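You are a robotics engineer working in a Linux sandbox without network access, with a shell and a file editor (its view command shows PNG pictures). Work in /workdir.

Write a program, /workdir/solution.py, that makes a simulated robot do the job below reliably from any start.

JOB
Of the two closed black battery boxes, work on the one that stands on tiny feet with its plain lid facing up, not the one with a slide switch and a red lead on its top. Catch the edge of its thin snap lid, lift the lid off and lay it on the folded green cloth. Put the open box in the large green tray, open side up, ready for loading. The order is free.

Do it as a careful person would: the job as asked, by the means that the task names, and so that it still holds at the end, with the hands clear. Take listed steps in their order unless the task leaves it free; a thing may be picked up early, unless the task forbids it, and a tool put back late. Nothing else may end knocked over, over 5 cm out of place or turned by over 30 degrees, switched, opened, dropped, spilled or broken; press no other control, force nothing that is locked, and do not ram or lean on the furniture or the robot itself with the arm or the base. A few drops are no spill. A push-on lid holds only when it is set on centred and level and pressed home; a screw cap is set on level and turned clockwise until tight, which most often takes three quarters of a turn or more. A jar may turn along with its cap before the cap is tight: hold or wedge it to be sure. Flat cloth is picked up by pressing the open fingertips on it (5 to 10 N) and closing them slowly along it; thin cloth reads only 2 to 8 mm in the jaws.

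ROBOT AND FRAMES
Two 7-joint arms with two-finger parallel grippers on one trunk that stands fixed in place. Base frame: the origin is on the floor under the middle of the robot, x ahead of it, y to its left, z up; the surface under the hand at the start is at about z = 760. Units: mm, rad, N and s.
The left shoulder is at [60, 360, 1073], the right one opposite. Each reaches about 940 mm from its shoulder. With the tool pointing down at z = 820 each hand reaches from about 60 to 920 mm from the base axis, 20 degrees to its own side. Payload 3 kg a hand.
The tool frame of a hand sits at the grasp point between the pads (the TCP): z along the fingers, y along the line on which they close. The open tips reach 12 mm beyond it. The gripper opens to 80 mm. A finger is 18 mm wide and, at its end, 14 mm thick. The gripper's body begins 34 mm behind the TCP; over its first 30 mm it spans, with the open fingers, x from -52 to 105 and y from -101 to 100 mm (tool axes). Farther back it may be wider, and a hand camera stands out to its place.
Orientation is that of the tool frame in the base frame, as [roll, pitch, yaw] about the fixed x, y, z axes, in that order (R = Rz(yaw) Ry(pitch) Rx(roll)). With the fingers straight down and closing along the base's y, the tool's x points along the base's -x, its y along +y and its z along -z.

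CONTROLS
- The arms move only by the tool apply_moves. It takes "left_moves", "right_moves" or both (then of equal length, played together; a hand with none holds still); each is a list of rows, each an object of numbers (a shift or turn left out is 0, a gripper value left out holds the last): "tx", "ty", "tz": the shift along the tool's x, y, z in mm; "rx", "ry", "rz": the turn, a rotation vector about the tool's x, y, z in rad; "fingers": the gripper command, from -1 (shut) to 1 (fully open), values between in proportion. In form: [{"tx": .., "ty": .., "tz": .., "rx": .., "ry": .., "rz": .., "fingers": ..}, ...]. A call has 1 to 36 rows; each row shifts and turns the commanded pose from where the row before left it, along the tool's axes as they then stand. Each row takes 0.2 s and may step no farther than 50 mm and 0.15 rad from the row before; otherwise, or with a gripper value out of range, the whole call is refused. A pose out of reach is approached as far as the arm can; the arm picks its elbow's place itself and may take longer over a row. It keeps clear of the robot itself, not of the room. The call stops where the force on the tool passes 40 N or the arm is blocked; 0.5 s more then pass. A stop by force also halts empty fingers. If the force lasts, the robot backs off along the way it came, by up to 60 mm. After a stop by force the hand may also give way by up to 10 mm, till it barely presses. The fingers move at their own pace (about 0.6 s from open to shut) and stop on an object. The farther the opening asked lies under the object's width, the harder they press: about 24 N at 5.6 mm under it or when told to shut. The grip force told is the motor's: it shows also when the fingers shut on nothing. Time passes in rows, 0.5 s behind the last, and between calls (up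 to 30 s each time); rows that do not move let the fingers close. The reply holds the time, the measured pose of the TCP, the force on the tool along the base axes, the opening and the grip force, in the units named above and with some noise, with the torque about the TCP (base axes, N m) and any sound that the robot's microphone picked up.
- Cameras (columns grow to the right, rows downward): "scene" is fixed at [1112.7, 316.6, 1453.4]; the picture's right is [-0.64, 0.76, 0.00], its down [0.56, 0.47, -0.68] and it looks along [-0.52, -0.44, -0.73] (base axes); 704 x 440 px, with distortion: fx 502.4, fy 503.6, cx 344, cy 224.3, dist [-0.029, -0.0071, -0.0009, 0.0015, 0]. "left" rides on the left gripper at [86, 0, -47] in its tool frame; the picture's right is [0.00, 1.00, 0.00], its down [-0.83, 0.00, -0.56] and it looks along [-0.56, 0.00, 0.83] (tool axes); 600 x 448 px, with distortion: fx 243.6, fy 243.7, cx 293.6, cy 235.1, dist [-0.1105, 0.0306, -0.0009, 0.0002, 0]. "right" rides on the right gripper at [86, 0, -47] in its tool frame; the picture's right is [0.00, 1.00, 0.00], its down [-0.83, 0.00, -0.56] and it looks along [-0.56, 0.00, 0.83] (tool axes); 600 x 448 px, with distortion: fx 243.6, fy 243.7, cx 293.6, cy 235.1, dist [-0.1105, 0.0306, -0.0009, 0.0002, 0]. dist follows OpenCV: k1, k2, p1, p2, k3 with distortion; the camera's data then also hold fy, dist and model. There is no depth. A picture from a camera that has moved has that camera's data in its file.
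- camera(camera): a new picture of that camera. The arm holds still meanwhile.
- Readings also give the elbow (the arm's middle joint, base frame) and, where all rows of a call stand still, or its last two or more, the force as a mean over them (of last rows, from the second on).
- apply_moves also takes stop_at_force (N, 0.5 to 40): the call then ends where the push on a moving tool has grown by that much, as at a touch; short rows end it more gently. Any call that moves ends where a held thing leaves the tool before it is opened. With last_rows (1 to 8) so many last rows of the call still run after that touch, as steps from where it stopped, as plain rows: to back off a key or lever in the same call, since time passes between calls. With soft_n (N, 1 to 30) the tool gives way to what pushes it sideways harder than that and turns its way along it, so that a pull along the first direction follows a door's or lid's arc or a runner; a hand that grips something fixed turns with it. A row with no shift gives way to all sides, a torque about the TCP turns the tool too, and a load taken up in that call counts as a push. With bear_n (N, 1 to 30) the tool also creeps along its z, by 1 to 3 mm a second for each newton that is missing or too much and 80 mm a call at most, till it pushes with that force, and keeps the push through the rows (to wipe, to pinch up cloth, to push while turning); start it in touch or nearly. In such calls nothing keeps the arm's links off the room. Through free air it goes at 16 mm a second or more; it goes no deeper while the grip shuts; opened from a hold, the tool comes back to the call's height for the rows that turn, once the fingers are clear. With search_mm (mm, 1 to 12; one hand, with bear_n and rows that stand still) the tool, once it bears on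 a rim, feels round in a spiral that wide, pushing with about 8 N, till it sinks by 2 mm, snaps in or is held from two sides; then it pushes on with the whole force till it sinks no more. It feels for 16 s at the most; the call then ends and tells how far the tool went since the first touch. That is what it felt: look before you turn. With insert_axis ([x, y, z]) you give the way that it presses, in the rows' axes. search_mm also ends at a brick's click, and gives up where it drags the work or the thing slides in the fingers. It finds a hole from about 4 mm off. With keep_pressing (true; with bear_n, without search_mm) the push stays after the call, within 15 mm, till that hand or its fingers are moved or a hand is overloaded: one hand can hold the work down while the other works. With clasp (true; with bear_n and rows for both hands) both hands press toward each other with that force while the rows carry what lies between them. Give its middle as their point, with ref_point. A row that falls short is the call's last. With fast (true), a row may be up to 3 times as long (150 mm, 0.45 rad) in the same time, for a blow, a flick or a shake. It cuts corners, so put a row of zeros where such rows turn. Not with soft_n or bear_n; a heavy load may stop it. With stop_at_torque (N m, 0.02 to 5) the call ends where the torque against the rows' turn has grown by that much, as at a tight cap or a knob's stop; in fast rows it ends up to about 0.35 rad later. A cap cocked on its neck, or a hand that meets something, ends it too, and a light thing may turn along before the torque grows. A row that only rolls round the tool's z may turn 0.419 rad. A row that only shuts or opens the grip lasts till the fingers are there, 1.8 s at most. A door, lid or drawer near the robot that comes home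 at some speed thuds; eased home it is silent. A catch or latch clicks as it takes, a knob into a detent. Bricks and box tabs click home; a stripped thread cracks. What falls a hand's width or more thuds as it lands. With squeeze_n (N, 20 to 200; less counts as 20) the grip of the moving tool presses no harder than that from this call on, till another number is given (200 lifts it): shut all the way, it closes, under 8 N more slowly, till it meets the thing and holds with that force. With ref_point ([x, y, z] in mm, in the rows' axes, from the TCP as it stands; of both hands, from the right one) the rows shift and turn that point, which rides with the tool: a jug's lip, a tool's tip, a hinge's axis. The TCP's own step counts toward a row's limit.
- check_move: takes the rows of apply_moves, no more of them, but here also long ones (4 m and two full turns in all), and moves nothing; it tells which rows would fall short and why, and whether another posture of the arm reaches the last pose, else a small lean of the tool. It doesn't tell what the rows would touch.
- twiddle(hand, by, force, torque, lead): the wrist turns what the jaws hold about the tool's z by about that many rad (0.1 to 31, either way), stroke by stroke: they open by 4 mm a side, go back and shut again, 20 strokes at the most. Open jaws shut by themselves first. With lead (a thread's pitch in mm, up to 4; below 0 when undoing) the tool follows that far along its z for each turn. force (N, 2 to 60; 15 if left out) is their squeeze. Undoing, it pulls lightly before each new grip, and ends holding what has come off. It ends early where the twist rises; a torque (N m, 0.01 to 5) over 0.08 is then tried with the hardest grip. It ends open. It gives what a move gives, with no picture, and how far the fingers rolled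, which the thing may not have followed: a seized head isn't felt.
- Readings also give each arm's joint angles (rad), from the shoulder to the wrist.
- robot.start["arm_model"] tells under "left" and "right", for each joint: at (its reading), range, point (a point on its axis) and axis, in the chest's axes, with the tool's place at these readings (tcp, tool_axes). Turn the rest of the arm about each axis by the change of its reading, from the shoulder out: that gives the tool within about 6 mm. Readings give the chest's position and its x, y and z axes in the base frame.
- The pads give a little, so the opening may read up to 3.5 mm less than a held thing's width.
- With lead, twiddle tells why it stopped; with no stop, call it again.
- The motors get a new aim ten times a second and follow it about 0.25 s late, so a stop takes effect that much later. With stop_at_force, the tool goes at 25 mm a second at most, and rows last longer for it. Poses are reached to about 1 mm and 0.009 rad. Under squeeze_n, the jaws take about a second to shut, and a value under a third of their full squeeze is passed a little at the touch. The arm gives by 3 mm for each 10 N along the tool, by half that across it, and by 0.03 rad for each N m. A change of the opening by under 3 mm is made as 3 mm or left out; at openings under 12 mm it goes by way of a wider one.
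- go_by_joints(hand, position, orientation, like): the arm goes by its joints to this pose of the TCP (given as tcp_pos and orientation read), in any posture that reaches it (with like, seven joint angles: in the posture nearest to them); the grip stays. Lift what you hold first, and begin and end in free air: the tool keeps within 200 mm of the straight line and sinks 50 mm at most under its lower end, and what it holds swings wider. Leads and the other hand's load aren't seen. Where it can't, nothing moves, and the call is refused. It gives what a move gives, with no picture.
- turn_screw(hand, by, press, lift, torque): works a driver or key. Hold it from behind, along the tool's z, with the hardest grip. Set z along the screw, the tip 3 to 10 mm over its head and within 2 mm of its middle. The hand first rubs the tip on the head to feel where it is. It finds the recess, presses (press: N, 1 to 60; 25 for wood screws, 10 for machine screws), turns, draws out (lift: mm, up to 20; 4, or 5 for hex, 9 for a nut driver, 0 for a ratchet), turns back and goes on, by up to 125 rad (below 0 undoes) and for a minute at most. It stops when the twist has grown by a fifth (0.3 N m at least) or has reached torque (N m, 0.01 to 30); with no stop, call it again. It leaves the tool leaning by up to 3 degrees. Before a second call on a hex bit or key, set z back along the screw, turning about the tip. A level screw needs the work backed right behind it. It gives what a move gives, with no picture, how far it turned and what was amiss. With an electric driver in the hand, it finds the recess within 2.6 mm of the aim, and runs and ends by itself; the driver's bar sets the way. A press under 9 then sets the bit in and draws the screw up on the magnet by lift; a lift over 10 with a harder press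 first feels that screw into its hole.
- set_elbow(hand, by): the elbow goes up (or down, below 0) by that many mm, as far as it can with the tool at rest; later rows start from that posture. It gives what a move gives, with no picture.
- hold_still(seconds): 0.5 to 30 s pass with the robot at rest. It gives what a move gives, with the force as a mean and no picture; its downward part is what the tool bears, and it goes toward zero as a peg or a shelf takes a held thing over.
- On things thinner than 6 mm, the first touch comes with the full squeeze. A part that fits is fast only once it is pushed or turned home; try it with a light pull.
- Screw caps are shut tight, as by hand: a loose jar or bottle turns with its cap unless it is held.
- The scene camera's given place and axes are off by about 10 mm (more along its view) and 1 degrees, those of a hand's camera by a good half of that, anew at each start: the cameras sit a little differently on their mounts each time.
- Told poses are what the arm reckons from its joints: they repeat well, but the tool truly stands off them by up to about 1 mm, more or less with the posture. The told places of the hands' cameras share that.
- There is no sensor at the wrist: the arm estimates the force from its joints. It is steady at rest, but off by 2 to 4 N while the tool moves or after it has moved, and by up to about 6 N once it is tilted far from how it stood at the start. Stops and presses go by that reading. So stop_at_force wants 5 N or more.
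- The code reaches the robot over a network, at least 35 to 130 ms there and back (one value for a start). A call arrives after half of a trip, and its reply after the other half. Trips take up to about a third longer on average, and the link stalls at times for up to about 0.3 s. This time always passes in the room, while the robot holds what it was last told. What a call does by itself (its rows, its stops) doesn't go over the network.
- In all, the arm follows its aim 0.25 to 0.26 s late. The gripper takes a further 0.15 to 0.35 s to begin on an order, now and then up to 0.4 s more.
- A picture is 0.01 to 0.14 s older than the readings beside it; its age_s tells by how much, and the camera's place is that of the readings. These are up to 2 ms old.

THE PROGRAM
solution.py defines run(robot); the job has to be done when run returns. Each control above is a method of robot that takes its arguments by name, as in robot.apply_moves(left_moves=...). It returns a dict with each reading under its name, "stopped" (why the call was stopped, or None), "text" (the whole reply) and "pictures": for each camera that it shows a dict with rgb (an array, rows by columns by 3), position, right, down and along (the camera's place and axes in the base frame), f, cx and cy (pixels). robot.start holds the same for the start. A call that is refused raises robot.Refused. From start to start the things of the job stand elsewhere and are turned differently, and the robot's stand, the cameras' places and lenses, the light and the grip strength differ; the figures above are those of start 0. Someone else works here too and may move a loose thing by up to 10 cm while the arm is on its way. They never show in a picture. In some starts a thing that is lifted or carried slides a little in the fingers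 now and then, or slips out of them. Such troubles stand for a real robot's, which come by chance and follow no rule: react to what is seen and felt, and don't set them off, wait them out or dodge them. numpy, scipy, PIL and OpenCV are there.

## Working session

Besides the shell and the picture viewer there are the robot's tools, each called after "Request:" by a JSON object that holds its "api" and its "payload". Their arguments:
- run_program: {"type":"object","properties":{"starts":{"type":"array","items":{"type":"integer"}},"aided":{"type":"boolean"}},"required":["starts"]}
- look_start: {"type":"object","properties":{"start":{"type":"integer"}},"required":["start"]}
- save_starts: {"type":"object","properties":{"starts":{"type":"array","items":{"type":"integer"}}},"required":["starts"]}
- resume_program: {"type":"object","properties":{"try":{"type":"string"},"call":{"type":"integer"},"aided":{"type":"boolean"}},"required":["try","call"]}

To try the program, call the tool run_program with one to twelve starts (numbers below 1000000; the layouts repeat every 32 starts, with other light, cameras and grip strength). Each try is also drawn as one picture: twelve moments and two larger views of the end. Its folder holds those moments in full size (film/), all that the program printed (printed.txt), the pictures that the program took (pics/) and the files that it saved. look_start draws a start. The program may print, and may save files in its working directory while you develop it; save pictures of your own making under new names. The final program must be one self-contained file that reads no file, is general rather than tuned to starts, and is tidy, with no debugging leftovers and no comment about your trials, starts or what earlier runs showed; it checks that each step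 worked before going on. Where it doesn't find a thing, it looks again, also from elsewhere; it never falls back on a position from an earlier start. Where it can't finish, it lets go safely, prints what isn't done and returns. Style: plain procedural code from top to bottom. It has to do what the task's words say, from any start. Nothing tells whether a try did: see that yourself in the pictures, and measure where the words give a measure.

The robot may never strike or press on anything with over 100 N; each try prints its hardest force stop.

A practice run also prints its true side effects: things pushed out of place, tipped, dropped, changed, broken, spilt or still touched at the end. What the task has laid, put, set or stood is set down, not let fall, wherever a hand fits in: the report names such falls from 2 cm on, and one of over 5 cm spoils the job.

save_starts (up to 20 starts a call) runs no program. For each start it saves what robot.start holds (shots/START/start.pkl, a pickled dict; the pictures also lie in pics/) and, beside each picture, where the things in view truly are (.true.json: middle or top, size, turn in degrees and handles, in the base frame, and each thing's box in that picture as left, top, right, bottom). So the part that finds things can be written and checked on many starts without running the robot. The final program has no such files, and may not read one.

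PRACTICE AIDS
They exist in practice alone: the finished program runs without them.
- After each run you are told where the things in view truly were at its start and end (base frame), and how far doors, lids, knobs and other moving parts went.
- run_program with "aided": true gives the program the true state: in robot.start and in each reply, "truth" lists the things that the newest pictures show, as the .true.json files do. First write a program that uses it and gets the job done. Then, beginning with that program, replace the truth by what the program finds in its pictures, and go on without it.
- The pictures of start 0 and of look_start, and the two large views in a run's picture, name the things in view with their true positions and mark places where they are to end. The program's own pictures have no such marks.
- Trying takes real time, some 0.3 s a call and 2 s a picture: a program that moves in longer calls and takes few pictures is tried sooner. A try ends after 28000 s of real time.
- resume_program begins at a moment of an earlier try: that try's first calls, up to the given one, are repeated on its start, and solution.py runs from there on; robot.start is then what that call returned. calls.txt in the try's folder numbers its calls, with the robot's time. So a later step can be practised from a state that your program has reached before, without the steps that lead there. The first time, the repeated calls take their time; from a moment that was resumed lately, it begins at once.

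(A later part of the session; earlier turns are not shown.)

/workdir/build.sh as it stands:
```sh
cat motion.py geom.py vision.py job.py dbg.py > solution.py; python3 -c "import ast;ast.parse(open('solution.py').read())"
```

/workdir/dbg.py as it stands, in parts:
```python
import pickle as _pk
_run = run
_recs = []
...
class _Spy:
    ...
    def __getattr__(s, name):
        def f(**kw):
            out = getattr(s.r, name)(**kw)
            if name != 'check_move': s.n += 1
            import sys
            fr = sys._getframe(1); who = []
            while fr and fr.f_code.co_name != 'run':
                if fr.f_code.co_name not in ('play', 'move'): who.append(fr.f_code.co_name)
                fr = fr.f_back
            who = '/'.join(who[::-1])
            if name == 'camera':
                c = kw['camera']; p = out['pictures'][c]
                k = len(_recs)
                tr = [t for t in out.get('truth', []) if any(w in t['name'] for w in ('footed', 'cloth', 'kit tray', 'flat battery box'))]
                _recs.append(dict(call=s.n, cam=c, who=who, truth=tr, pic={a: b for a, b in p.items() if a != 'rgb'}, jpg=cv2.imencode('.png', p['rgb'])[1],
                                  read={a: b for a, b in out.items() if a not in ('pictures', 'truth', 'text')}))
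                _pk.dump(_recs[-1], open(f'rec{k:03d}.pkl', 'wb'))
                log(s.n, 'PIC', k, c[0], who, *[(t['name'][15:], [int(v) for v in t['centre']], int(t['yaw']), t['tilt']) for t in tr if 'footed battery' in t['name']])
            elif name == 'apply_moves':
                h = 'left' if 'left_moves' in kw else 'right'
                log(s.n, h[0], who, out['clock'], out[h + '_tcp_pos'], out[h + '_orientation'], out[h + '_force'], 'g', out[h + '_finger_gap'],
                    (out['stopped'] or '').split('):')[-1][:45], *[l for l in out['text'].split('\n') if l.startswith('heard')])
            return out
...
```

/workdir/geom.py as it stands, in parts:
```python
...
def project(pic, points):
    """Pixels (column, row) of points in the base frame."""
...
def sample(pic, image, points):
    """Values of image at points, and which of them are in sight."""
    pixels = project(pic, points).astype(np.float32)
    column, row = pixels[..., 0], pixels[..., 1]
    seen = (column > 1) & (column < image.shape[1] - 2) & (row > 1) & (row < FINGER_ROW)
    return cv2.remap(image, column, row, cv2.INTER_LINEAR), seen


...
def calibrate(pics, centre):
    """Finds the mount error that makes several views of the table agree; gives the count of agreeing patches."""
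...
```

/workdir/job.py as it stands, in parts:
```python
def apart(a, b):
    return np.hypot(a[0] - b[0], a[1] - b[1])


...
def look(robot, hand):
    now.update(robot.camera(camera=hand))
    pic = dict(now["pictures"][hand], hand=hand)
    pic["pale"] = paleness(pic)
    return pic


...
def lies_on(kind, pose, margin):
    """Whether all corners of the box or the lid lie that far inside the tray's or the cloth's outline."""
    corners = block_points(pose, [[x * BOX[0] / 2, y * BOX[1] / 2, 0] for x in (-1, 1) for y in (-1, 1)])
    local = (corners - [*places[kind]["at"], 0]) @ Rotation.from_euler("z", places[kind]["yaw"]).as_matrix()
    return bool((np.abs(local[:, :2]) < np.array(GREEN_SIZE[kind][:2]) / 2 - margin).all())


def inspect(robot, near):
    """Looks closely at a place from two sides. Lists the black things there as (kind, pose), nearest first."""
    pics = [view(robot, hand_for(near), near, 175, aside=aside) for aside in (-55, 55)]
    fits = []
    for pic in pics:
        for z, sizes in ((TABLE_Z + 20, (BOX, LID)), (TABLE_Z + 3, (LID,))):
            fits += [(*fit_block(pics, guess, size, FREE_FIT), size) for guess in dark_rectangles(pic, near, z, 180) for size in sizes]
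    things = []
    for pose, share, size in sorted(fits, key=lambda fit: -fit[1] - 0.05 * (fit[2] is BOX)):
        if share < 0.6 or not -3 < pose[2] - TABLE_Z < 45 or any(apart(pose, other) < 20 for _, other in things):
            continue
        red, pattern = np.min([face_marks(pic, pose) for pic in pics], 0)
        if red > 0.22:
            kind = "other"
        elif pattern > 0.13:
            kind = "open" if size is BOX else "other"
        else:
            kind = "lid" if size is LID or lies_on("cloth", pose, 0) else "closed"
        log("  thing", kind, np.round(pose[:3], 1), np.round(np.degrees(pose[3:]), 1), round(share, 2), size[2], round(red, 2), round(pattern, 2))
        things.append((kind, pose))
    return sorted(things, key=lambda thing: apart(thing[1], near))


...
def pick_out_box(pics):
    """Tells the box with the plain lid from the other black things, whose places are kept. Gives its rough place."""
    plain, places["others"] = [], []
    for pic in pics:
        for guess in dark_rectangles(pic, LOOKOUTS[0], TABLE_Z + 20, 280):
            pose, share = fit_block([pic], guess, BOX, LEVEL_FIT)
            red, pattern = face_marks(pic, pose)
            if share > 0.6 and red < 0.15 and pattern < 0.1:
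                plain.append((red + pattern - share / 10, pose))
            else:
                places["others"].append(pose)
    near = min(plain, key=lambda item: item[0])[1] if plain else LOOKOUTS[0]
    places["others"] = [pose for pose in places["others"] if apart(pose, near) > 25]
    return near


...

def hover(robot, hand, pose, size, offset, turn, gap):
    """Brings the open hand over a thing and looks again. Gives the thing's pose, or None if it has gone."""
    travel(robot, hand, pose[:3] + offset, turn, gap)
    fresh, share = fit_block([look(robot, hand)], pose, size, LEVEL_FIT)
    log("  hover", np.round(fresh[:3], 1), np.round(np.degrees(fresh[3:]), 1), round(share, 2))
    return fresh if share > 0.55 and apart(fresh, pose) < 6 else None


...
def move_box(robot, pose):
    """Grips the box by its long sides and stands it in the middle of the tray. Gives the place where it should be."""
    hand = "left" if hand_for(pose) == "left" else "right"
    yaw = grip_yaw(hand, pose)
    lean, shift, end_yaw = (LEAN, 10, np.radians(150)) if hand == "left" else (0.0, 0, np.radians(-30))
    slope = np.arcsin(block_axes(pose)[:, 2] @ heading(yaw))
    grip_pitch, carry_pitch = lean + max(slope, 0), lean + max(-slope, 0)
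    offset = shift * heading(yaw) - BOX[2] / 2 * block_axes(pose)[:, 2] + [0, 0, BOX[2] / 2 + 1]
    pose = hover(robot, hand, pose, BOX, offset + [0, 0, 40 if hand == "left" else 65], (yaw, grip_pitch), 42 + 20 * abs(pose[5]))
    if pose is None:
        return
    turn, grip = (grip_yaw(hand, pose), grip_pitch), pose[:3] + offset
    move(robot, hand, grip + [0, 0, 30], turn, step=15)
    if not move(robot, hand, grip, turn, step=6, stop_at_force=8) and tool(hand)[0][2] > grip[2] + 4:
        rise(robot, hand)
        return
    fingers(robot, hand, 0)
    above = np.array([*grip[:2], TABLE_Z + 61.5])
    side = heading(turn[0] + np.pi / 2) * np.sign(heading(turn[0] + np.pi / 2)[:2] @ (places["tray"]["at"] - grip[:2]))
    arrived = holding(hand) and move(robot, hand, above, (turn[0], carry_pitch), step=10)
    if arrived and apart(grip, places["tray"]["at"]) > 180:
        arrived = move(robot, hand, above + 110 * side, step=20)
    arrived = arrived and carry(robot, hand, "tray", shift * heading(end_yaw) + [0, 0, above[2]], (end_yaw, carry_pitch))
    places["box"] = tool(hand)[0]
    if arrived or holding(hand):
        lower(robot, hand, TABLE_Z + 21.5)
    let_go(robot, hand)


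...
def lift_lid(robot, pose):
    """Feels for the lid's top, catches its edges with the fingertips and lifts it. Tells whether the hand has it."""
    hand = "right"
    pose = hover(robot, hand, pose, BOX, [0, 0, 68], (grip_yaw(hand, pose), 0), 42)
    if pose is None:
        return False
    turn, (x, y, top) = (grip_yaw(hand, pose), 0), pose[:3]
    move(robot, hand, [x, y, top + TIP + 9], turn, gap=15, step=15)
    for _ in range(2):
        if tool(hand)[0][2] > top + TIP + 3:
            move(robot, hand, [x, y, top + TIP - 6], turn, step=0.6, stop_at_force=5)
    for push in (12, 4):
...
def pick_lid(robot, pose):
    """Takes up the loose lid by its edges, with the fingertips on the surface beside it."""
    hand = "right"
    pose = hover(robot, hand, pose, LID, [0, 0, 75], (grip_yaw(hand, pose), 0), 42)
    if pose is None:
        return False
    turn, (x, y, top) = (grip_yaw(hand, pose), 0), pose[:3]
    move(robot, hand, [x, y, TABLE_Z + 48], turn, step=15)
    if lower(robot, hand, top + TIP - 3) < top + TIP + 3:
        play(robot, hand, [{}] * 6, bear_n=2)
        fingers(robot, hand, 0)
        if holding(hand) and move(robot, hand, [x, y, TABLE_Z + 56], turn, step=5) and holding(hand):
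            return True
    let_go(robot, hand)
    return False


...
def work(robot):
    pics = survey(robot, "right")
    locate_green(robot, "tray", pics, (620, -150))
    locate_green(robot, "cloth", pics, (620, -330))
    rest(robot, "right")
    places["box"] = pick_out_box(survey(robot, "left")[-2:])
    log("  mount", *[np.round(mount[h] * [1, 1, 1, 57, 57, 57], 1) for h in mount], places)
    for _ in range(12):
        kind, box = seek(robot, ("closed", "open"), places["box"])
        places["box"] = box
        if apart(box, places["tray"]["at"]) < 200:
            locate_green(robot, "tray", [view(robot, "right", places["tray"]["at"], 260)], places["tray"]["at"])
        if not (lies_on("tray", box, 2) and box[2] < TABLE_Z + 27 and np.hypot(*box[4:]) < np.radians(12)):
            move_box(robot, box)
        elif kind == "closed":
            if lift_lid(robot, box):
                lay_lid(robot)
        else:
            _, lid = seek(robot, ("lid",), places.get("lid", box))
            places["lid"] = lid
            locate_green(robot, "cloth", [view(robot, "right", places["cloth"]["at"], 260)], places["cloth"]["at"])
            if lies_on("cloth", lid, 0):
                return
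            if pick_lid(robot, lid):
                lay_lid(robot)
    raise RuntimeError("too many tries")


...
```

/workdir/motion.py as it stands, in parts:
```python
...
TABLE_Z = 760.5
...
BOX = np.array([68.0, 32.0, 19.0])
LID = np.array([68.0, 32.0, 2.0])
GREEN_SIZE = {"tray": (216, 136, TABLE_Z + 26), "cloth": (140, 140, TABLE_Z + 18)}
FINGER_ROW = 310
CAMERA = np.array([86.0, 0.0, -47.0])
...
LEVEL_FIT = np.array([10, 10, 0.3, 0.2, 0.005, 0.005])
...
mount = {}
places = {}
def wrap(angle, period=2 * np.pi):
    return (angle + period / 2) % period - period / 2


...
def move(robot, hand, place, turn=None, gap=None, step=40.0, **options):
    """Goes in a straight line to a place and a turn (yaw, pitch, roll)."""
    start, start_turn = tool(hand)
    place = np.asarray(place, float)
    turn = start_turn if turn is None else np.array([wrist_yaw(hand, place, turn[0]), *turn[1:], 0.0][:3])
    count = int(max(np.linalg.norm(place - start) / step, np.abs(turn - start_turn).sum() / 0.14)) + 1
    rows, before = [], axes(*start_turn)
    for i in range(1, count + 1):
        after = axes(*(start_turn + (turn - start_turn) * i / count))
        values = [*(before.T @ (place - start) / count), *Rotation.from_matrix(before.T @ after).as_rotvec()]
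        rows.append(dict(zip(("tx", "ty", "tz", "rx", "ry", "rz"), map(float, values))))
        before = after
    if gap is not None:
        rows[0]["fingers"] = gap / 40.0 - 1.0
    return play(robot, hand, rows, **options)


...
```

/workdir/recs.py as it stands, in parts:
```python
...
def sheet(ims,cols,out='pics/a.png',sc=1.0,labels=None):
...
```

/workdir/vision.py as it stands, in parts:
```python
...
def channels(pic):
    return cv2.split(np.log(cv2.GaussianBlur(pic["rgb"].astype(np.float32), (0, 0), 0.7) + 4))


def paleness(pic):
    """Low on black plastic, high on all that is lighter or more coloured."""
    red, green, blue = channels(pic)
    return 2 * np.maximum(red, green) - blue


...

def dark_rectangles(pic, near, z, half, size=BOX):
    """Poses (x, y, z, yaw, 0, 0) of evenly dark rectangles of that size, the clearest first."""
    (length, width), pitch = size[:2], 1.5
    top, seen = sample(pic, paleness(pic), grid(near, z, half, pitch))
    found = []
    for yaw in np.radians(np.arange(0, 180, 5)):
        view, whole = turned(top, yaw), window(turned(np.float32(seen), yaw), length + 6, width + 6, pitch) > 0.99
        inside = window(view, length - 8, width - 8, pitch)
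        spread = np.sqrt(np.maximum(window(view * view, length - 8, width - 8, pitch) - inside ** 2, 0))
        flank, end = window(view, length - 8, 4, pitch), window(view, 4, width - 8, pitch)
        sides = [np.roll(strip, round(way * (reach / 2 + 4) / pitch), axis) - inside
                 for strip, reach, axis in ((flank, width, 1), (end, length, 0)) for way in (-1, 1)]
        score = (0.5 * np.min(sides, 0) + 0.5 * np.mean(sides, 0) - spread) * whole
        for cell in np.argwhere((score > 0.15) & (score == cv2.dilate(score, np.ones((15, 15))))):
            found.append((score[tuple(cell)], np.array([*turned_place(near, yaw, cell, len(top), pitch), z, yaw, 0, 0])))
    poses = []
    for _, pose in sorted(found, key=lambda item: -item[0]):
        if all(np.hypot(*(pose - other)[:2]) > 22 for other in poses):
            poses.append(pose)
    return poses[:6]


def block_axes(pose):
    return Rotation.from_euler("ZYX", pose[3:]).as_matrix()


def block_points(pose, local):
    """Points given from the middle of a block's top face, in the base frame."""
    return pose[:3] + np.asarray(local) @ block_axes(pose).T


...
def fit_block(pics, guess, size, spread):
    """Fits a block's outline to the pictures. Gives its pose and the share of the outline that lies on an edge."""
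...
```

```bash
cd /workdir && grep -v -E '^[0-9]+ [lr] ' runs/012_start7/log.txt | cut -c1-170 | head -60
```

```text
2 PIC 0 r work/survey/view/look ('box', [814, 173, 770], -94, 0)
4 PIC 1 r work/survey/view/look ('box', [814, 173, 770], -94, 0)
6 PIC 2 r work/survey/view/look ('box', [814, 173, 770], -94, 0)
8 PIC 3 r work/survey/view/look ('box', [814, 173, 770], -94, 0)
11 PIC 4 l work/survey/view/look ('box', [814, 173, 770], -94, 0) ('box lid', [814, 173, 779], -94, 0)
13 PIC 5 l work/survey/view/look ('box', [814, 173, 770], -94, 0) ('box lid', [814, 173, 779], -94, 0)
15 PIC 6 l work/survey/view/look ('box', [814, 173, 770], -94, 0) ('box lid', [814, 173, 779], -94, 0)
17 PIC 7 l work/survey/view/look ('box', [814, 173, 770], -94, 0) ('box lid', [814, 173, 779], -94, 0)
  mount [-1.4  3.9 -4.6  0.3  0.4 -0.9] [ 2.7 -0.6 -4.8  0.   0.   0. ] {'tray': {'share': 0.9624537825584412, 'yaw': np.float64(1.5707963267948966), 'at': array([581., -
       -5.02363340e-05, -4.61622743e-05]), array([ 7.37651868e+02,  2.09419629e+02,  7.80500236e+02, -8.46709405e-02,
        6.72062278e-05,  1.88044819e-05])], 'box': array([ 8.12751854e+02,  1.72172172e+02,  7.80503264e+02, -6.35070636e-02,
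       -9.31816080e-05,  2.06616455e-05])}
19 PIC 8 l work/seek/inspect/view/look ('box', [814, 173, 770], -94, 0) ('box lid', [814, 173, 779], -94, 0)
21 PIC 9 l work/seek/inspect/view/look ('box', [814, 173, 770], -94, 0) ('box lid', [814, 173, 779], -94, 0)
  thing lid [812.8 173.9 773.1] [ 1.758e+02 -1.000e-01 -0.000e+00] 0.99 2.0 0.02 0.03
23 PIC 10 l work/seek/view/look ('box', [814, 173, 770], -94, 0) ('box lid', [814, 173, 779], -94, 0)
25 PIC 11 l work/seek/inspect/view/look ('box', [814, 173, 770], -94, 0) ('box lid', [814, 173, 779], -94, 0)
27 PIC 12 l work/seek/inspect/view/look ('box', [814, 173, 770], -94, 0) ('box lid', [814, 173, 779], -94, 0)
  thing lid [812.3 172.8 779.4] [175.8   0.2   0.6] 0.97 2.0 0.03 0.03
29 PIC 13 l work/seek/inspect/view/look ('box', [814, 173, 770], -94, 0)
31 PIC 14 l work/seek/inspect/view/look ('box', [814, 173, 770], -94, 0)
  thing lid [812.8 172.7 778.8] [175.2  -0.2   2.6] 0.93 2.0 0.02 0.03
  thing other [738.4 227.2 778.2] [ 1.757e+02 -1.000e-01  3.000e-01] 0.88 19.0 0.68 0.09
  thing other [729.8 174.9 763.3] [172.8   3.   -0.2] 0.73 2.0 0.06 0.27
33 PIC 15 l work/seek/view/look ('box', [814, 173, 770], -94, 0) ('box lid', [814, 173, 779], -94, 0)
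35 PIC 16 l work/seek/inspect/view/look ('box', [814, 173, 770], -94, 0) ('box lid', [814, 173, 779], -94, 0)
37 PIC 17 l work/seek/inspect/view/look ('box', [814, 173, 770], -94, 0) ('box lid', [814, 173, 779], -94, 0)
  thing lid [812.6 171.8 779.6] [175.5   0.5   0.8] 0.98 2.0 0.03 0.03
40 PIC 18 r work/seek/view/look ('box', [814, 173, 770], -94, 0)
42 PIC 19 r work/seek/view/look ('box', [814, 173, 770], -94, 0)
44 PIC 20 r work/seek/inspect/view/look ('box', [814, 173, 770], -94, 0)
46 PIC 21 r work/seek/inspect/view/look ('box', [814, 173, 770], -94, 0)
  thing other [ 501.4 -498.3  774. ] [177.2  -9.8   2.4] 0.65 2.0 0.29 0.21
48 PIC 22 l work/seek/view/look ('box', [814, 173, 770], -94, 0)
50 PIC 23 l work/seek/inspect/view/look ('box', [814, 173, 770], -94, 0)
52 PIC 24 l work/seek/inspect/view/look ('box', [814, 173, 770], -94, 0) ('box lid', [814, 173, 779], -94, 0)
  thing lid [812.7 172.5 780.1] [175.7  -0.6   1. ] 0.96 2.0 0.02 0.03
  thing other [738.9 226.5 781.2] [175.8   2.    2. ] 0.77 19.0 0.71 0.1
  thing other [731.9 173.4 767. ] [167.9  20.5 -10.8] 0.73 2.0 0.07 0.23
55 PIC 25 r work/seek/view/look ('box', [814, 173, 770], -94, 0)
57 PIC 26 r work/seek/view/look ('box', [814, 173, 770], -94, 0)
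59 PIC 27 l work/seek/view/look ('box', [814, 173, 770], -94, 0)
61 PIC 28 l work/seek/inspect/view/look ('box', [814, 173, 770], -94, 0) ('box lid', [814, 173, 779], -94, 0)
64 PIC 29 l work/seek/inspect/view/look ('box', [814, 173, 770], -94, 0) ('box lid', [814, 173, 779], -94, 0)
  thing lid [812.6 172.3 778.1] [175.8   0.3   0.4] 0.98 2.0 0.02 0.03
66 PIC 30 l work/seek/inspect/view/look ('box', [814, 173, 770], -94, 0)
68 PIC 31 l work/seek/inspect/view/look ('box', [814, 173, 770], -94, 0) ('box lid', [814, 173, 779], -94, 0)
  thing lid [812.7 173.2 778. ] [175.8  -0.2   0.3] 0.99 2.0 0.02 0.03
  thing other [737.5 227.5 779.9] [175.8   2.7   2.8] 0.78 19.0 0.69 0.09
  thing other [730.5 174.  762.7] [170.7  24.7 -10.1] 0.71 2.0 0.08 0.26
70 PIC 32 l work/seek/inspect/view/look ('box', [814, 173, 770], -94, 0)
72 PIC 33 l work/seek/inspect/view/look ('box', [814, 173, 770], -94, 0)
  thing other [738.4 226.2 777.8] [175.1  -0.3  -1.7] 0.92 19.0 0.69 0.08
  thing closed [810.9 171.  780.3] [176.2   2.3  -8.2] 0.85 19.0 0.02 0.03
  thing other [731.2 173.5 761.8] [172.6  23.5   6.1] 0.66 2.0 0.06 0.26
74 PIC 34 l work/move_box/hover/look ('box', [814, 173, 770], -94, 0) ('box lid', [814, 173, 779], -94, 0)
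  hover [809.8 172.  780.3] [175.8   2.3  -8.1] 0.96
81 PIC 35 l work/move_box/carry/look ('box', [585, -89, 810], -120, 2) ('box lid', [584, -89, 820], -120, 2)
88 PIC 36 r work/seek/inspect/view/look ('box', [585, -88, 771], -121, 0) ('box lid', [585, -89, 781], -121, 0)
90 PIC 37 r work/seek/inspect/view/look ('box', [585, -88, 771], -121, 0) ('box lid', [585, -89, 781], -121, 0)
```

```bash
cd /workdir && cat > head.py <<'E'
for f in ('motion','geom','vision','job'): exec(open(f+'.py').read())
import recs,time,pickle
np.set_printoptions(precision=1,suppress=True,linewidth=200)
log=print
def P(r):
    p=dict(r['pic'],hand=r['cam']); p['pale']=paleness(p); return p
def T(r,n):
    for t in r['truth']:
        if t['name']==n and 'yaw' in t: return np.array(t.get('centre',t.get('top'))),t['yaw']
def load(d):
    R=recs.load('runs/'+d)
    if 'mount' in R[-1]: mount.update(R[-1]['mount'])
    else:
        calibrate([P(r) for r in R[:4]],(630,-200)); calibrate([P(r) for r in R[4:8]],(800,200))
    return R
def crop(p,c,h=60,sc=3,pale=False):
    u=project(p,c).round().astype(int); im=p['rgb'] if not pale else np.uint8(np.clip((p['pale']-3)*90,0,255))
    im=cv2.getRectSubPix(im,(2*h,2*h),(float(u[0]),float(u[1])))
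    if not pale: im=(255*(im/255)**0.6).astype(np.uint8)
    return cv2.resize(im,None,fx=sc,fy=sc,interpolation=cv2.INTER_CUBIC)
E
sed -i "s/truth=tr, pic=/truth=tr, mount=dict(mount), pic=/; s/^_run = run/_run = run\nnp.set_printoptions(precision=1, suppress=True, linewidth=300)/" dbg.py
python3 - <<'E'
exec(open('head.py').read())
R=load('012_start7'); ims=[]
for pale in (0,1):
  for k in (8,9,36,37):
    ims.append(crop(P(R[k]),T(R[k],'footed battery box')[0],65,2.6,pale))
recs.sheet(ims,4)
E
```

```text
(no output)
```

View /workdir/pics/a.png

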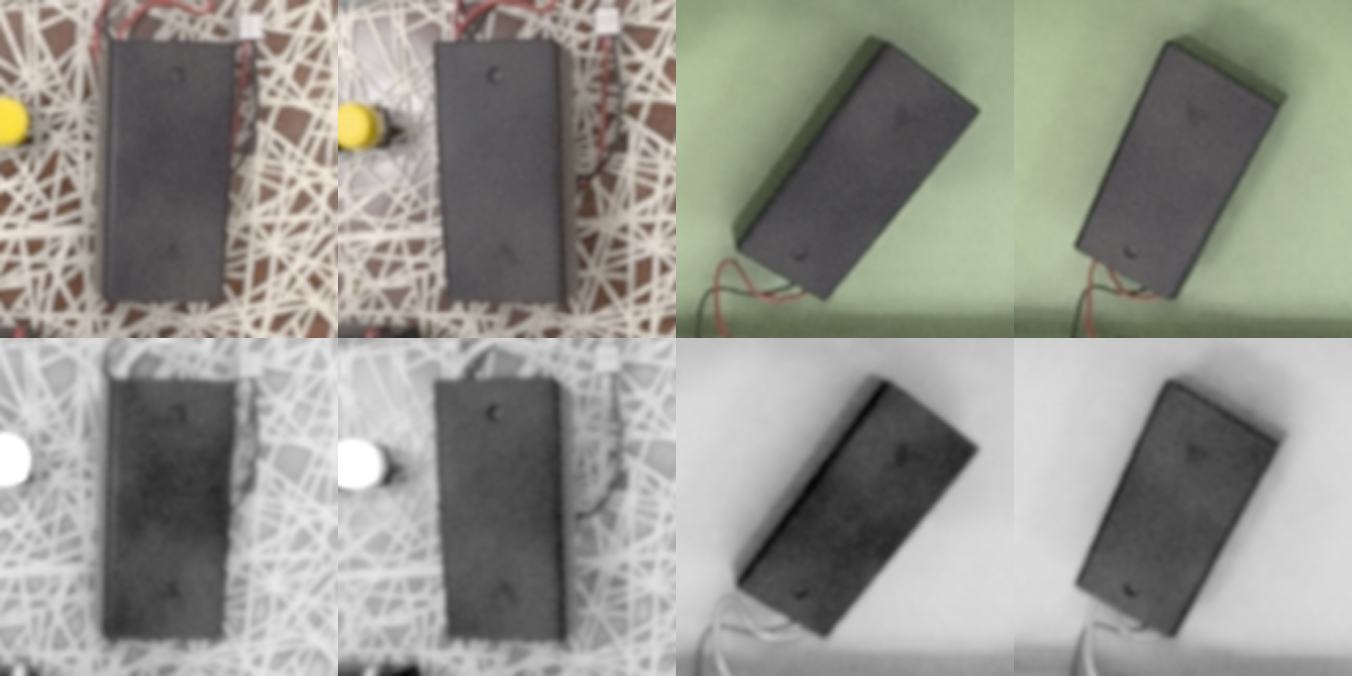

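```bash
cd /workdir && python3 - <<'E'
v=open('vision.py').read()
a=v.index('def block_axes')
v=v[:a]+'''def face_axes(pose):
    return Rotation.from_euler("ZYX", pose[3:6]).as_matrix()


def face_points(pose, shares):
    """Points of a box's top face, given as shares (-1 to 1) of its half length and half width."""
    return pose[:3] + (np.asarray(shares) * BOX[:2] / 2) @ face_axes(pose)[:, :2].T


def face_edges(pic, pose, reach):
    """Points on the face's border, the outward directions there, and the edges that the picture has along them."""
    flanks, ends = np.linspace(-0.85, 0.85, 22), np.linspace(-0.75, 0.75, 10)
    shares = np.array([[s, way] for way in (-1, 1) for s in flanks] + [[way, s] for way in (-1, 1) for s in ends])
    pixels = project(pic, face_points(pose, shares))
    along = project(pic, face_points(pose, shares + 0.05 * (np.abs(shares) < 1))) - pixels
    out = along[:, ::-1] * [1, -1] / np.linalg.norm(along, axis=1, keepdims=True)
    out *= np.sign((out * (pixels - pixels.mean(0))).sum(1, keepdims=True))
    steps = np.arange(-reach - 1, reach + 1.1, 0.5)
    rays = np.float32(pixels[:, None] + steps[:, None] * out[:, None])
    profile = cv2.remap(pic["pale"], rays[..., 0], rays[..., 1], cv2.INTER_LINEAR, borderMode=cv2.BORDER_REPLICATE)
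    profile = np.minimum(profile, np.percentile(profile[:, 0], 70) + 0.75)
    rise = profile[:, 4:] - profile[:, :-4]
    pick = (rise * (1 - 0.3 * np.abs(steps[2:-2]) / reach)).argmax(1)
    seen = (pixels > 3).all(1) & (pixels < [pic["pale"].shape[1] - 3, FINGER_ROW]).all(1)
    clear = rise[np.arange(len(pick)), pick] > 0.2
    return shares[seen], out[seen], (pixels + steps[2:-2][pick, None] * out)[seen], clear[seen]


def fit_face(pics, guess, spread):
    """Fits the top face of the box or the lid to the pictures. Gives its pose and the share of its border that is seen."""
    start, spread = np.append(guess, 0.5), np.append(spread, 0.3)
    pose = start
    for reach in (12, 10, 8, 6, 4, 4):
        found = [face_edges(pic, pose, reach) for pic in pics]
        clear = np.concatenate([edges[3] for edges in found])
        if clear.sum() < 15:
            return guess, 0.0

        def offsets(p):
            return np.concatenate([((project(pic, face_points(p, shares)) - edge) * out).sum(1) - p[6]
                                   for pic, (shares, out, edge, _) in zip(pics, found)])

        for scale in (reach / 2, reach / 4):
            weight = clear / (1 + (offsets(pose) / scale) ** 2)
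            pose = least_squares(lambda p: np.append(offsets(p) * weight, 2 * (p - start) / spread), pose, x_scale=spread).x
    return pose[:6], float(np.mean(clear & (np.abs(offsets(pose)) < 1.5)))


def face_marks(pic, pose):
    """How much the face shows of red and of any pattern; both are near zero on a plain lid."""
    points = face_points(pose, np.dstack(np.meshgrid(np.linspace(-0.85, 0.85, 84), np.linspace(-0.75, 0.75, 35))))
    red, green, _ = (sample(pic, channel, points)[0] for channel in channels(pic))
    pattern = cv2.GaussianBlur(green, (0, 0), 1.2) - cv2.GaussianBlur(green, (0, 0), 7)
    return float(np.percentile(red - green, 98) - np.median(red - green)), float(pattern.std())
'''
v=v.replace("def dark_rectangles(pic, near, z, half, size=BOX):","def dark_rectangles(pic, near, z, half):").replace("(length, width), pitch = size[:2], 1.5","(length, width), pitch = BOX[:2], 1.5").replace("rectangles of that size","rectangles of the box's size")
open('vision.py','w').write(v)
m=open('motion.py').read()
m=m.replace("LID = np.array([68.0, 32.0, 2.0])\n","CORNERS = [[-1, -1], [-1, 1], [1, 1], [1, -1]]\n")
open('motion.py','w').write(m)
j=open('job.py').read()
j=j.replace("""    corners = block_points(pose, [[x * BOX[0] / 2, y * BOX[1] / 2, 0] for x in (-1, 1) for y in (-1, 1)])
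    local = (corners - [""","""    local = (face_points(pose, CORNERS) - [""")
a=j.index("    fits = []"); b=j.index('        log("  thing"')
j=j[:a]+'''    guesses = [guess for pic in pics for z in (20, 3) for guess in dark_rectangles(pic, near, TABLE_Z + z, 180)]
    things = []
    for pose, share in sorted((fit_face(pics, guess, FREE_FIT) for guess in guesses), key=lambda fit: -fit[1]):
        if share < 0.6 or not -4 < pose[2] - TABLE_Z < 45 or any(apart(pose, other) < 20 for _, other in things):
            continue
        red, pattern = np.min([face_marks(pic, pose) for pic in pics], 0)
        low = face_points(pose, CORNERS)[:, 2].min() < TABLE_Z + 10
        if red > 0.22:
            kind = "other"
        elif pattern > 0.13:
            kind = "other" if low else "open"
        else:
            kind = "lid" if low or lies_on("cloth", pose, 0) else "closed"
'''+j[b:]
j=j.replace("size[2], ","").replace("fit_block([pic], guess, BOX, LEVEL_FIT)","fit_face([pic], guess, LEVEL_FIT)").replace("fit_block([look(robot, hand)], pose, size, LEVEL_FIT)","fit_face([look(robot, hand)], pose, LEVEL_FIT)")
j=j.replace("pose, size, offset","pose, offset").replace("pose, BOX, offset","pose, offset").replace("pose, BOX, [","pose, [").replace("pose, LID, [","pose, [").replace("block_axes","face_axes")
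open('job.py','w').write(j)
E
cat > t_st.py <<'E'
exec(open('head.py').read())
import sys
R=load(sys.argv[1]); 
for k in range(len(R)-1):
    if 'inspect' in R[k]['who'] and 'inspect' in R[k+1]['who'] and abs(np.linalg.norm(R[k]['pic']['position']-R[k+1]['pic']['position'])-110)<15:
        ps=[P(R[k]),P(R[k+1])]
        for n in ('footed battery box','footed battery box lid'):
            t=T(R[k],n) or T(R[k+1],n)
            if t is None or apart(t[0],ps[0]['position'])>130: continue
            t0=time.time()
            g=[g for p in ps for z in (20,3) for g in dark_rectangles(p,t[0],TABLE_Z+z,40+30) if apart(g,t[0])<25]
            fs=sorted([fit_face(ps,q,FREE_FIT) for q in g],key=lambda f:-f[1])
            print(k,n[15:],t[0],*[f"| {f[:3]-t[0]} {wrap(np.degrees(f[3])-t[1]-90,180):.1f} {np.degrees(f[4:])} {s:.2f}" for f,s in fs[:1]+fs[-1:]],np.round(face_marks(ps[0],fs[0][0]),2).tolist() if fs else '',round(time.time()-t0,1))
            break
E
python3 t_st.py 012_start7
```

```text
8 box [814. 173. 770.] | [-1.4  0.5  3.2] -0.3 [-0.7  2. ] 0.84 | [-1.4  0.5  3.1] -0.5 [ 0.8 -1.8] 0.84 [0.03, 0.04] 0.4
11 box [814. 173. 770.] | [-1.5 -0.3  8.6] -0.3 [-0.1  0.7] 0.95 | [-1.4 -0.3  8.4] -0.2 [-0.4  0.5] 0.94 [0.03, 0.04] 0.4
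16 box [814. 173. 770.] | [-1.3 -1.3  8.6] -0.3 [0.  0.8] 0.94 | [-1.3 -1.3  8.5] -0.3 [0.  0.7] 0.94 [0.03, 0.04] 0.4
23 box [814. 173. 770.] | [-1.4 -0.7  9.3] -0.3 [-0.4  0.7] 0.95 | [-5.4 -6.3 -2.6] -21.5 [-0.9 -5.8] 0.29 [0.03, 0.03] 0.4
28 box [814. 173. 770.] | [-1.3 -0.8  7.2] -0.4 [0.3 0.2] 0.98 | [-1.3 -0.8  7.2] -0.2 [0.1 0.2] 0.95 [0.03, 0.04] 0.4
30 box [814. 173. 770.] | [-1.5  0.1  7.4] -0.1 [-0.5  0.1] 0.98 | [10.6  0.4 -2.3] 20.0 [5.9 1.7] 0.20 [0.02, 0.03] 0.4
36 box [585. -88. 771.] | [ 0.2 -0.5 10.1] 0.1 [-0.8 -2.1] 0.99 | [ 0.2 -0.5 10. ] -0.0 [-0.8 -2.3] 0.99 [0.03, 0.04] 0.3
39 box [585. -88. 771.] | [ 0.7 -0.5  8.6] 0.0 [-0.9 -1.3] 1.00 | [ 0.7 -0.5  8.5] 0.0 [-0.9 -1.3] 1.00 [0.03, 0.04] 0.4
45 box [585. -88. 771.] | [ 0.1 -0.5  9.8] -0.0 [-0.9 -1.9] 1.00 | [ 0.1 -0.5  9.8] -0.0 [-0.9 -2. ] 1.00 [0.03, 0.04] 0.4
50 box [585. -88. 771.] | [ 0.1 -0.6 10. ] 0.0 [-0.4 -2.8] 0.99 | [ 0.2 -0.6  9.9] -0.0 [-0.4 -2.8] 0.99 [0.03, 0.04] 0.4
55 box [585. -88. 771.] | [0.3 0.2 9.8] 0.0 [-0.7 -1.6] 0.99 | [0.3 0.2 9.7] -0.0 [-0.7 -1.6] 0.99 [0.03, 0.04] 0.4
```

```bash
cd /workdir && python3 - <<'E'
exec(open('head.py').read())
import re
R=recs.load('runs/012_start7'); L={int(l.split()[0]):l for l in open('runs/012_start7/log.txt') if re.match(r'\d+ [lr] ',l)}
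np.set_printoptions(precision=2)
for k in list(range(0,18))+[36,37]:
    l=L[R[k]['call']-1]; v=re.findall(r'\[([^\]]*)\]',l); pos,ori=[np.array(eval('['+x+']') if ',' in x else [float(t) for t in x.split()]) for x in v[:2]]
    eye=pos+Rotation.from_euler('xyz',ori).as_matrix()@CAMERA
    print(k,R[k]['pic']['position']-eye,R[k]['pic']['age_s'],pos)
E
```

```text
0 [ 0.32 -0.07  0.57] 0.11 [ 609.8 -168.4  954.3]
1 [ 0.06 -0.29 -0.03] 0.102 [ 650.  -159.8  956.9]
2 [-0.26 -0.69  0.32] 0.129 [ 619.6 -192.1  957.8]
3 [ 0.46 -0.92 -0.11] 0.11 [ 584.2 -380.3  977.4]
4 [-0.85 -0.27 -0.71] 0.098 [733.8 169.1 924.1]
5 [-0.65 -0.45  0.37] 0.128 [719.6 162.5 936.9]
6 [-0.73 -0.59  0.02] 0.121 [778.3 170.7 887.6]
7 [-0.96 -0.48  0.26] 0.128 [719.5  99.1 917.8]
8 [-0.95 -0.1  -0.22] 0.13 [756.4 232.2 856.8]
9 [-1.42 -1.47  0.39] 0.121 [747.9 121.7 856. ]
10 [-1.21 -0.34  0.49] 0.124 [749.7 176.2 941.5]
11 [-0.84 -0.5   0.17] 0.124 [756.5 231.4 857.8]
12 [-0.82 -0.87  0.39] 0.115 [748.9 123.2 854.6]
13 [-1.07 -0.61  0.48] 0.11 [681.6 287.  857.4]
14 [-0.87 -0.98 -0.02] 0.115 [674.3 176.9 856. ]
15 [-1.   -0.64  0.75] 0.1 [717.2 133.8 941.3]
16 [-0.44 -1.06  0.25] 0.129 [758.1 232.  857.3]
17 [-1.46 -0.56  0.18] 0.103 [749.6 121.5 856.2]
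36 [ 0.15 -0.15  0.15] 0.12 [ 605.2 -138.5  873.8]
37 [ 0.2  -0.59 -0.14] 0.111 [605.2 -25.9 873.1]
```

```bash
cd /workdir && sed -i 's/    return play(robot, hand, rows, \*\*options)/    return play(robot, hand, rows + [{}, {}], **options)/' motion.py && python3 - <<'E'
j=open('/workdir/job.py').read()
j=j.replace("""for h in mount], places)""","""for h in mount], places["tray"]["at"], places["cloth"]["at"], places["box"], len(places["others"]))""")
open('/workdir/job.py','w').write(j)
d=open('/workdir/dbg.py').read()
d=d.replace("who = '/'.join(who[::-1])","who = '/'.join(who[::-1]).replace('work/', '').replace('/look', '').replace('/view', '')")
open('/workdir/dbg.py','w').write(d)
E
cat > brief.sh <<'E'
#!/bin/bash
# key lines of last batch
n=${N:-$(ls runs | tail -1 | cut -c1-3)}
for d in runs/${n}_*; do echo "== $d"; grep -E 'thing (closed|open|lid)|hover|pinch|lift |PRINT|heard|left the tool|force|block' $d/log.txt | sed -E 's/^([0-9]+ [lr] [a-z_\/]+) [0-9.]+ (\[[^]]*\]) \[[^]]*\] \[[^]]*\]/\1 \2/' | cut -c1-150 | tail -${1:-60}; done
E
chmod +x brief.sh; ./build.sh
```

```text
(no output)
```

Request:
{"api": "run_program", "payload": {"starts": [7,8], "aided": true}}

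```text
start 7: the program ran to its end; ended at 114 s after 77 calls; force stops 0; side effects: none; picture: runs/013_start7/film.png
truly, at the start (base frame, mm): footed battery box middle [814.0, 173.0, 770.0], turned -94.0 degrees; folded cleaning cloth middle [601.0, -346.0, 770.0], turned -113.0 degrees; kit tray top [583.0, -90.0, 763.0], turned -90.0 degrees; kit tray middle [583.0, -90.0, 775.0], turned -90.0 degrees; purple nine volt battery middle [697.0, 266.0, 769.0], turned -89.0 degrees; alkaline battery middle [698.0, 289.0, 768.0], turned 3.0 degrees; alkaline battery middle [698.0, 303.0, 768.0], turned 3.0 degrees; red battery lead middle [715.0, 202.0, 771.0]; black battery lead middle [717.0, 204.0, 770.0]; barrel plug middle [700.0, 153.0, 766.0], turned 107.0 degrees; red jumper wire middle [665.0, 362.0, 762.0]; red jumper wire middle [679.0, 364.0, 762.0]; flat battery box middle [739.0, 227.0, 771.0], turned 86.0 degrees; flat battery box lid middle [739.0, 227.0, 762.0], turned 86.0 degrees; nine volt holder middle [734.0, 175.0, 771.0], turned -99.0 degrees; microphone board middle [747.0, 301.0, 766.0], turned -90.0 degrees
truly, at the end (base frame, mm): footed battery box middle [582.0, -91.0, 771.0], turned -119.0 degrees; folded cleaning cloth middle [601.0, -346.0, 770.0], turned -113.0 degrees; kit tray top [583.0, -90.0, 763.0], turned -90.0 degrees; propeller middle [508.0, -516.0, 804.0], turned to 0.0 degrees (shut 0.0, open 360.0); motor module middle [500.0, -510.0, 780.0], turned -90.0 degrees; lamp module middle [600.0, -510.0, 775.0], turned -90.0 degrees; alkaline battery middle [698.0, 303.0, 768.0], turned 3.0 degrees; alkaline battery middle [698.0, 289.0, 768.0], turned 3.0 degrees; purple nine volt battery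 middle [697.0, 266.0, 769.0], turned -89.0 degrees; footed battery box lid middle [599.0, -345.0, 781.0], turned -119.0 degrees; voltmeter module middle [700.0, -510.0, 771.0], turned -90.0 degrees; red battery lead middle [715.0, 202.0, 771.0]; microphone board middle [747.0, 301.0, 766.0], turned -90.0 degrees; black battery lead middle [717.0, 204.0, 770.0]; flat battery box middle [739.0, 227.0, 771.0], turned 86.0 degrees; digit display middle [777.0, 301.0, 767.0], turned -93.0 degrees
truly, parts that move: red button cap slides from 0 (shut) to 0 (open) mm: -0 at the start, -0 to -0 on the way, -0 at the end; green button cap slides from 0 (shut) to 0 (open) mm: -0 at the start, -0 to -0 on the way, -0 at the end; blue button cap slides from 0 (shut) to 0 (open) mm: -0 at the start, -0 to -0 on the way, -0 at the end; propeller turns from 0 (shut) to 360 (open) degrees: 0 at the start, 0 to 0 on the way, 0 at the end; yellow button cap slides from 0 (shut) to 0 (open) mm: -0 at the start, -0 to -0 on the way, -0 at the end; flat battery box switch slides from -3 (shut) to 0 (open) mm: -0 at the start, -0 to -0 on the way, -0 at the end; white button cap slides from 0 (shut) to 0 (open) mm: -0 at the start, -0 to -0 on the way, -0 at the end
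Done: the open box stands in the tray and its lid lies on the cloth.

start 8: the program ran to its end; ended at 131 s after 85 calls; force stops 0; side effects: none; picture: runs/013_start8/film.png
truly, at the start (base frame, mm): footed battery box middle [764.0, 123.0, 770.0], turned -94.0 degrees; folded cleaning cloth middle [612.0, -357.0, 770.0], turned -75.0 degrees; kit tray top [563.0, -99.0, 763.0], turned 177.0 degrees; red jumper wire middle [615.0, 312.0, 762.0]; red jumper wire middle [629.0, 314.0, 762.0]; black jumper wire middle [620.0, 353.0, 762.0]; alkaline battery middle [648.0, 253.0, 768.0], turned 3.0 degrees; orange jumper wire middle [636.0, 354.0, 762.0]; green jumper wire middle [642.0, 358.0, 762.0]; alkaline battery middle [648.0, 239.0, 768.0], turned 3.0 degrees; white jumper wire middle [648.0, 354.0, 762.0]; blue jumper wire middle [655.0, 358.0, 762.0]; yellow jumper wire middle [661.0, 349.0, 762.0]; purple nine volt battery middle [647.0, 216.0, 769.0], turned -89.0 degrees; microphone board middle [697.0, 251.0, 766.0], turned -90.0 degrees; digit display middle [727.0, 251.0, 767.0], turned -93.0 degrees
truly, at the end (base frame, mm): footed battery box middle [564.0, -105.0, 771.0], turned -123.0 degrees; folded cleaning cloth middle [612.0, -357.0, 770.0], turned -75.0 degrees; kit tray top [563.0, -99.0, 763.0], turned 177.0 degrees; propeller middle [458.0, -566.0, 804.0], turned to 0.0 degrees (shut 0.0, open 360.0); motor module middle [450.0, -560.0, 780.0], turned -90.0 degrees; lamp module middle [550.0, -560.0, 775.0], turned -90.0 degrees; alkaline battery middle [648.0, 253.0, 768.0], turned 3.0 degrees; alkaline battery middle [648.0, 239.0, 768.0], turned 3.0 degrees; purple nine volt battery middle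 [647.0, 216.0, 769.0], turned -89.0 degrees; voltmeter module middle [650.0, -560.0, 771.0], turned -90.0 degrees; footed battery box lid middle [611.0, -354.0, 781.0], turned -126.0 degrees; microphone board middle [697.0, 251.0, 766.0], turned -90.0 degrees; line sensor middle [732.0, 318.0, 765.0], turned -83.0 degrees; digit display middle [727.0, 251.0, 767.0], turned -93.0 degrees; traffic light board middle [731.0, 281.0, 767.0], turned -78.0 degrees; digit display middle [726.0, 234.0, 767.0], turned -89.0 degrees
truly, parts that move: red button cap slides from 0 (shut) to 0 (open) mm: -0 at the start, -0 to -0 on the way, -0 at the end; propeller turns from 0 (shut) to 360 (open) degrees: 0 at the start, 0 to 0 on the way, 0 at the end; yellow button cap slides from 0 (shut) to 0 (open) mm: -0 at the start, -0 to -0 on the way, -0 at the end; flat battery box switch slides from -3 (shut) to 0 (open) mm: -0 at the start, -0 to -0 on the way, -0 at the end; green button cap slides from 0 (shut) to 0 (open) mm: -0 at the start, -0 to -0 on the way, -0 at the end; blue button cap slides from 0 (shut) to 0 (open) mm: -0 at the start, -0 to -0 on the way, -0 at the end; white button cap slides from 0 (shut) to 0 (open) mm: -0 at the start, -0 to -0 on the way, -0 at the end
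Done: the open box stands in the tray and its lid lies on the cloth.
```

```bash
cd /workdir && ./brief.sh
```

```text
== runs/013_start7
  thing closed [813.  172.3 777. ] [175.6   0.5  -0.1] 0.95 0.02 0.03
22 l move_box/hover/travel [803.1, 172.8, 818.2] g 42.0 
23 PIC 10 l move_box/hover ('box', [814, 173, 770], -94, 0) ('box lid', [814, 173, 779], -94, 0)
  hover [812.7 172.2 777. ] [176.2   0.5  -0.1] 1.0
29 l move_box/carry [572.9, -85.1, 821.7] g 32.8  heard: pop
32 l move_box/lower [572.4, -85.4, 779.7] g 32.8  the force on the tool changed by as much as 
33 l move_box/let_go/fingers [572.5, -85.4, 779.6] g 42.6  heard: snap
  thing closed [583.1 -90.9 779.8] [150.6  -0.3  -1. ] 0.99 0.03 0.03
42 r lift_lid/hover/travel [582.4, -90.6, 847.9] g 42.0 
43 PIC 15 r lift_lid/hover ('box', [582, -91, 771], -119, 0) ('box lid', [582, -91, 781], -119, 0)
  hover [582.8 -91.1 779.8] [150.9  -0.2  -1. ] 0.98
45 r lift_lid [583.4, -91.2, 794.0] g 15.1  the force on the tool changed by as much as 
52 r lift_lid/fingers [583.2, -91.6, 792.0] g 31.9  heard: pop
  pinch 793.8 2.0 1.8 31.9 heard: pop
  lift 7 32.0 1.0 31.9
  lift 26 32.0 0.5 31.9
61 r lay_lid/lower [599.5, -344.9, 792.6] g 31.9  the force on the tool changed by as much as 
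  thing open [582.9 -91.3 778.5] [151.   -0.7  -4.1] 0.92 0.09 0.31
  thing lid [ 599.6 -344.9  780.1] [150.6  -0.7  -1.5] 1.0 0.03 0.04
PRINT Done: the open box stands in the tray and its lid lies on the cloth.
== runs/013_start8
  thing closed [763.8 123.9 777. ] [175.9   0.7   0.4] 0.98 0.02 0.03
22 l move_box/hover/travel [753.7, 124.8, 817.3] g 42.0 
23 PIC 10 l move_box/hover ('box', [764, 123, 770], -94, 0) ('box lid', [764, 123, 779], -94, 0)
  hover [763.3 123.3 777. ] [176.3   0.7   0.4] 1.0
32 l move_box/lower [552.7, -95.1, 779.8] g 32.5  the force on the tool changed by as much as 
  thing closed [ 564.  -104.7  779.9] [143.7   0.2  -2.3] 0.99 0.02 0.03
42 r lift_lid/hover/travel [564.4, -105.0, 848.0] g 42.0 
43 PIC 15 r lift_lid/hover ('box', [564, -105, 771], -126, 1) ('box lid', [564, -105, 781], -126, 1)
  hover [ 564.5 -104.9  780. ] [144.    0.3  -2.3] 0.98
45 r lift_lid [565.0, -104.6, 793.9] g 15.0  the force on the tool changed by as much as 
60 r lift_lid/fingers [564.6, -104.9, 792.6] g 31.8  heard: pop
  pinch 793.8 2.1 1.2 31.8 heard: pop
  lift 7 34.0 -1.0 31.8
  lift 26 34.0 -0.5 31.8
69 r lay_lid/lower [611.2, -354.0, 792.4] g 31.8  the force on the tool changed by as much as 
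  thing open [ 564.  -104.4  778.9] [147.3  -0.7  -3.7] 0.91 0.09 0.28
  thing lid [ 611.  -353.5  780.6] [144.4  -0.2  -2. ] 1.0 0.03 0.04
PRINT Done: the open box stands in the tray and its lid lies on the cloth.
```

View /workdir/runs/013_start8/film.png

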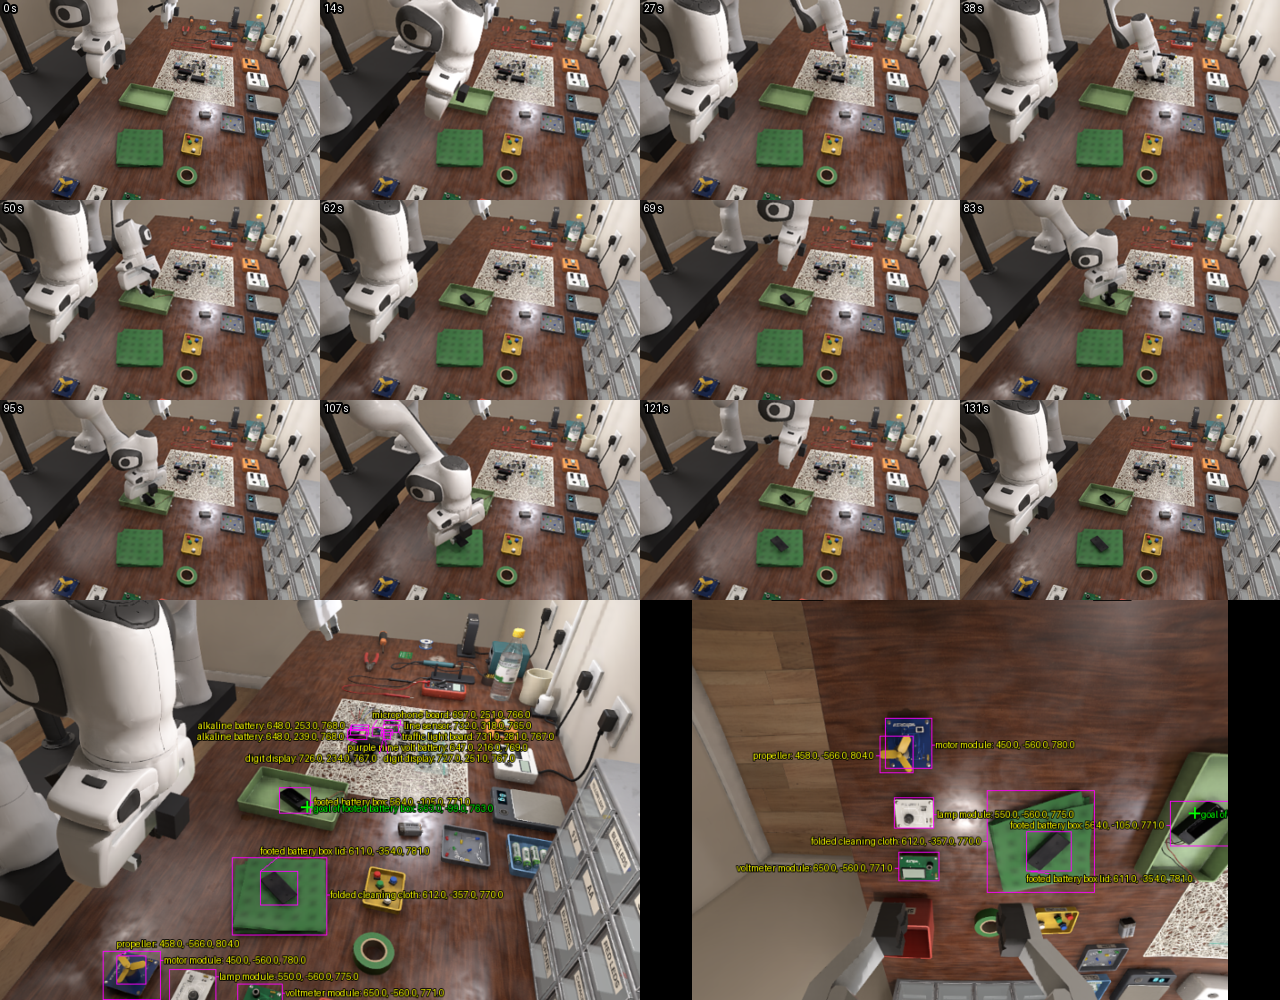

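```bash
cd /workdir; mkdir -p bak && cp motion.py geom.py vision.py job.py bak/
```

```text
(no output)
```

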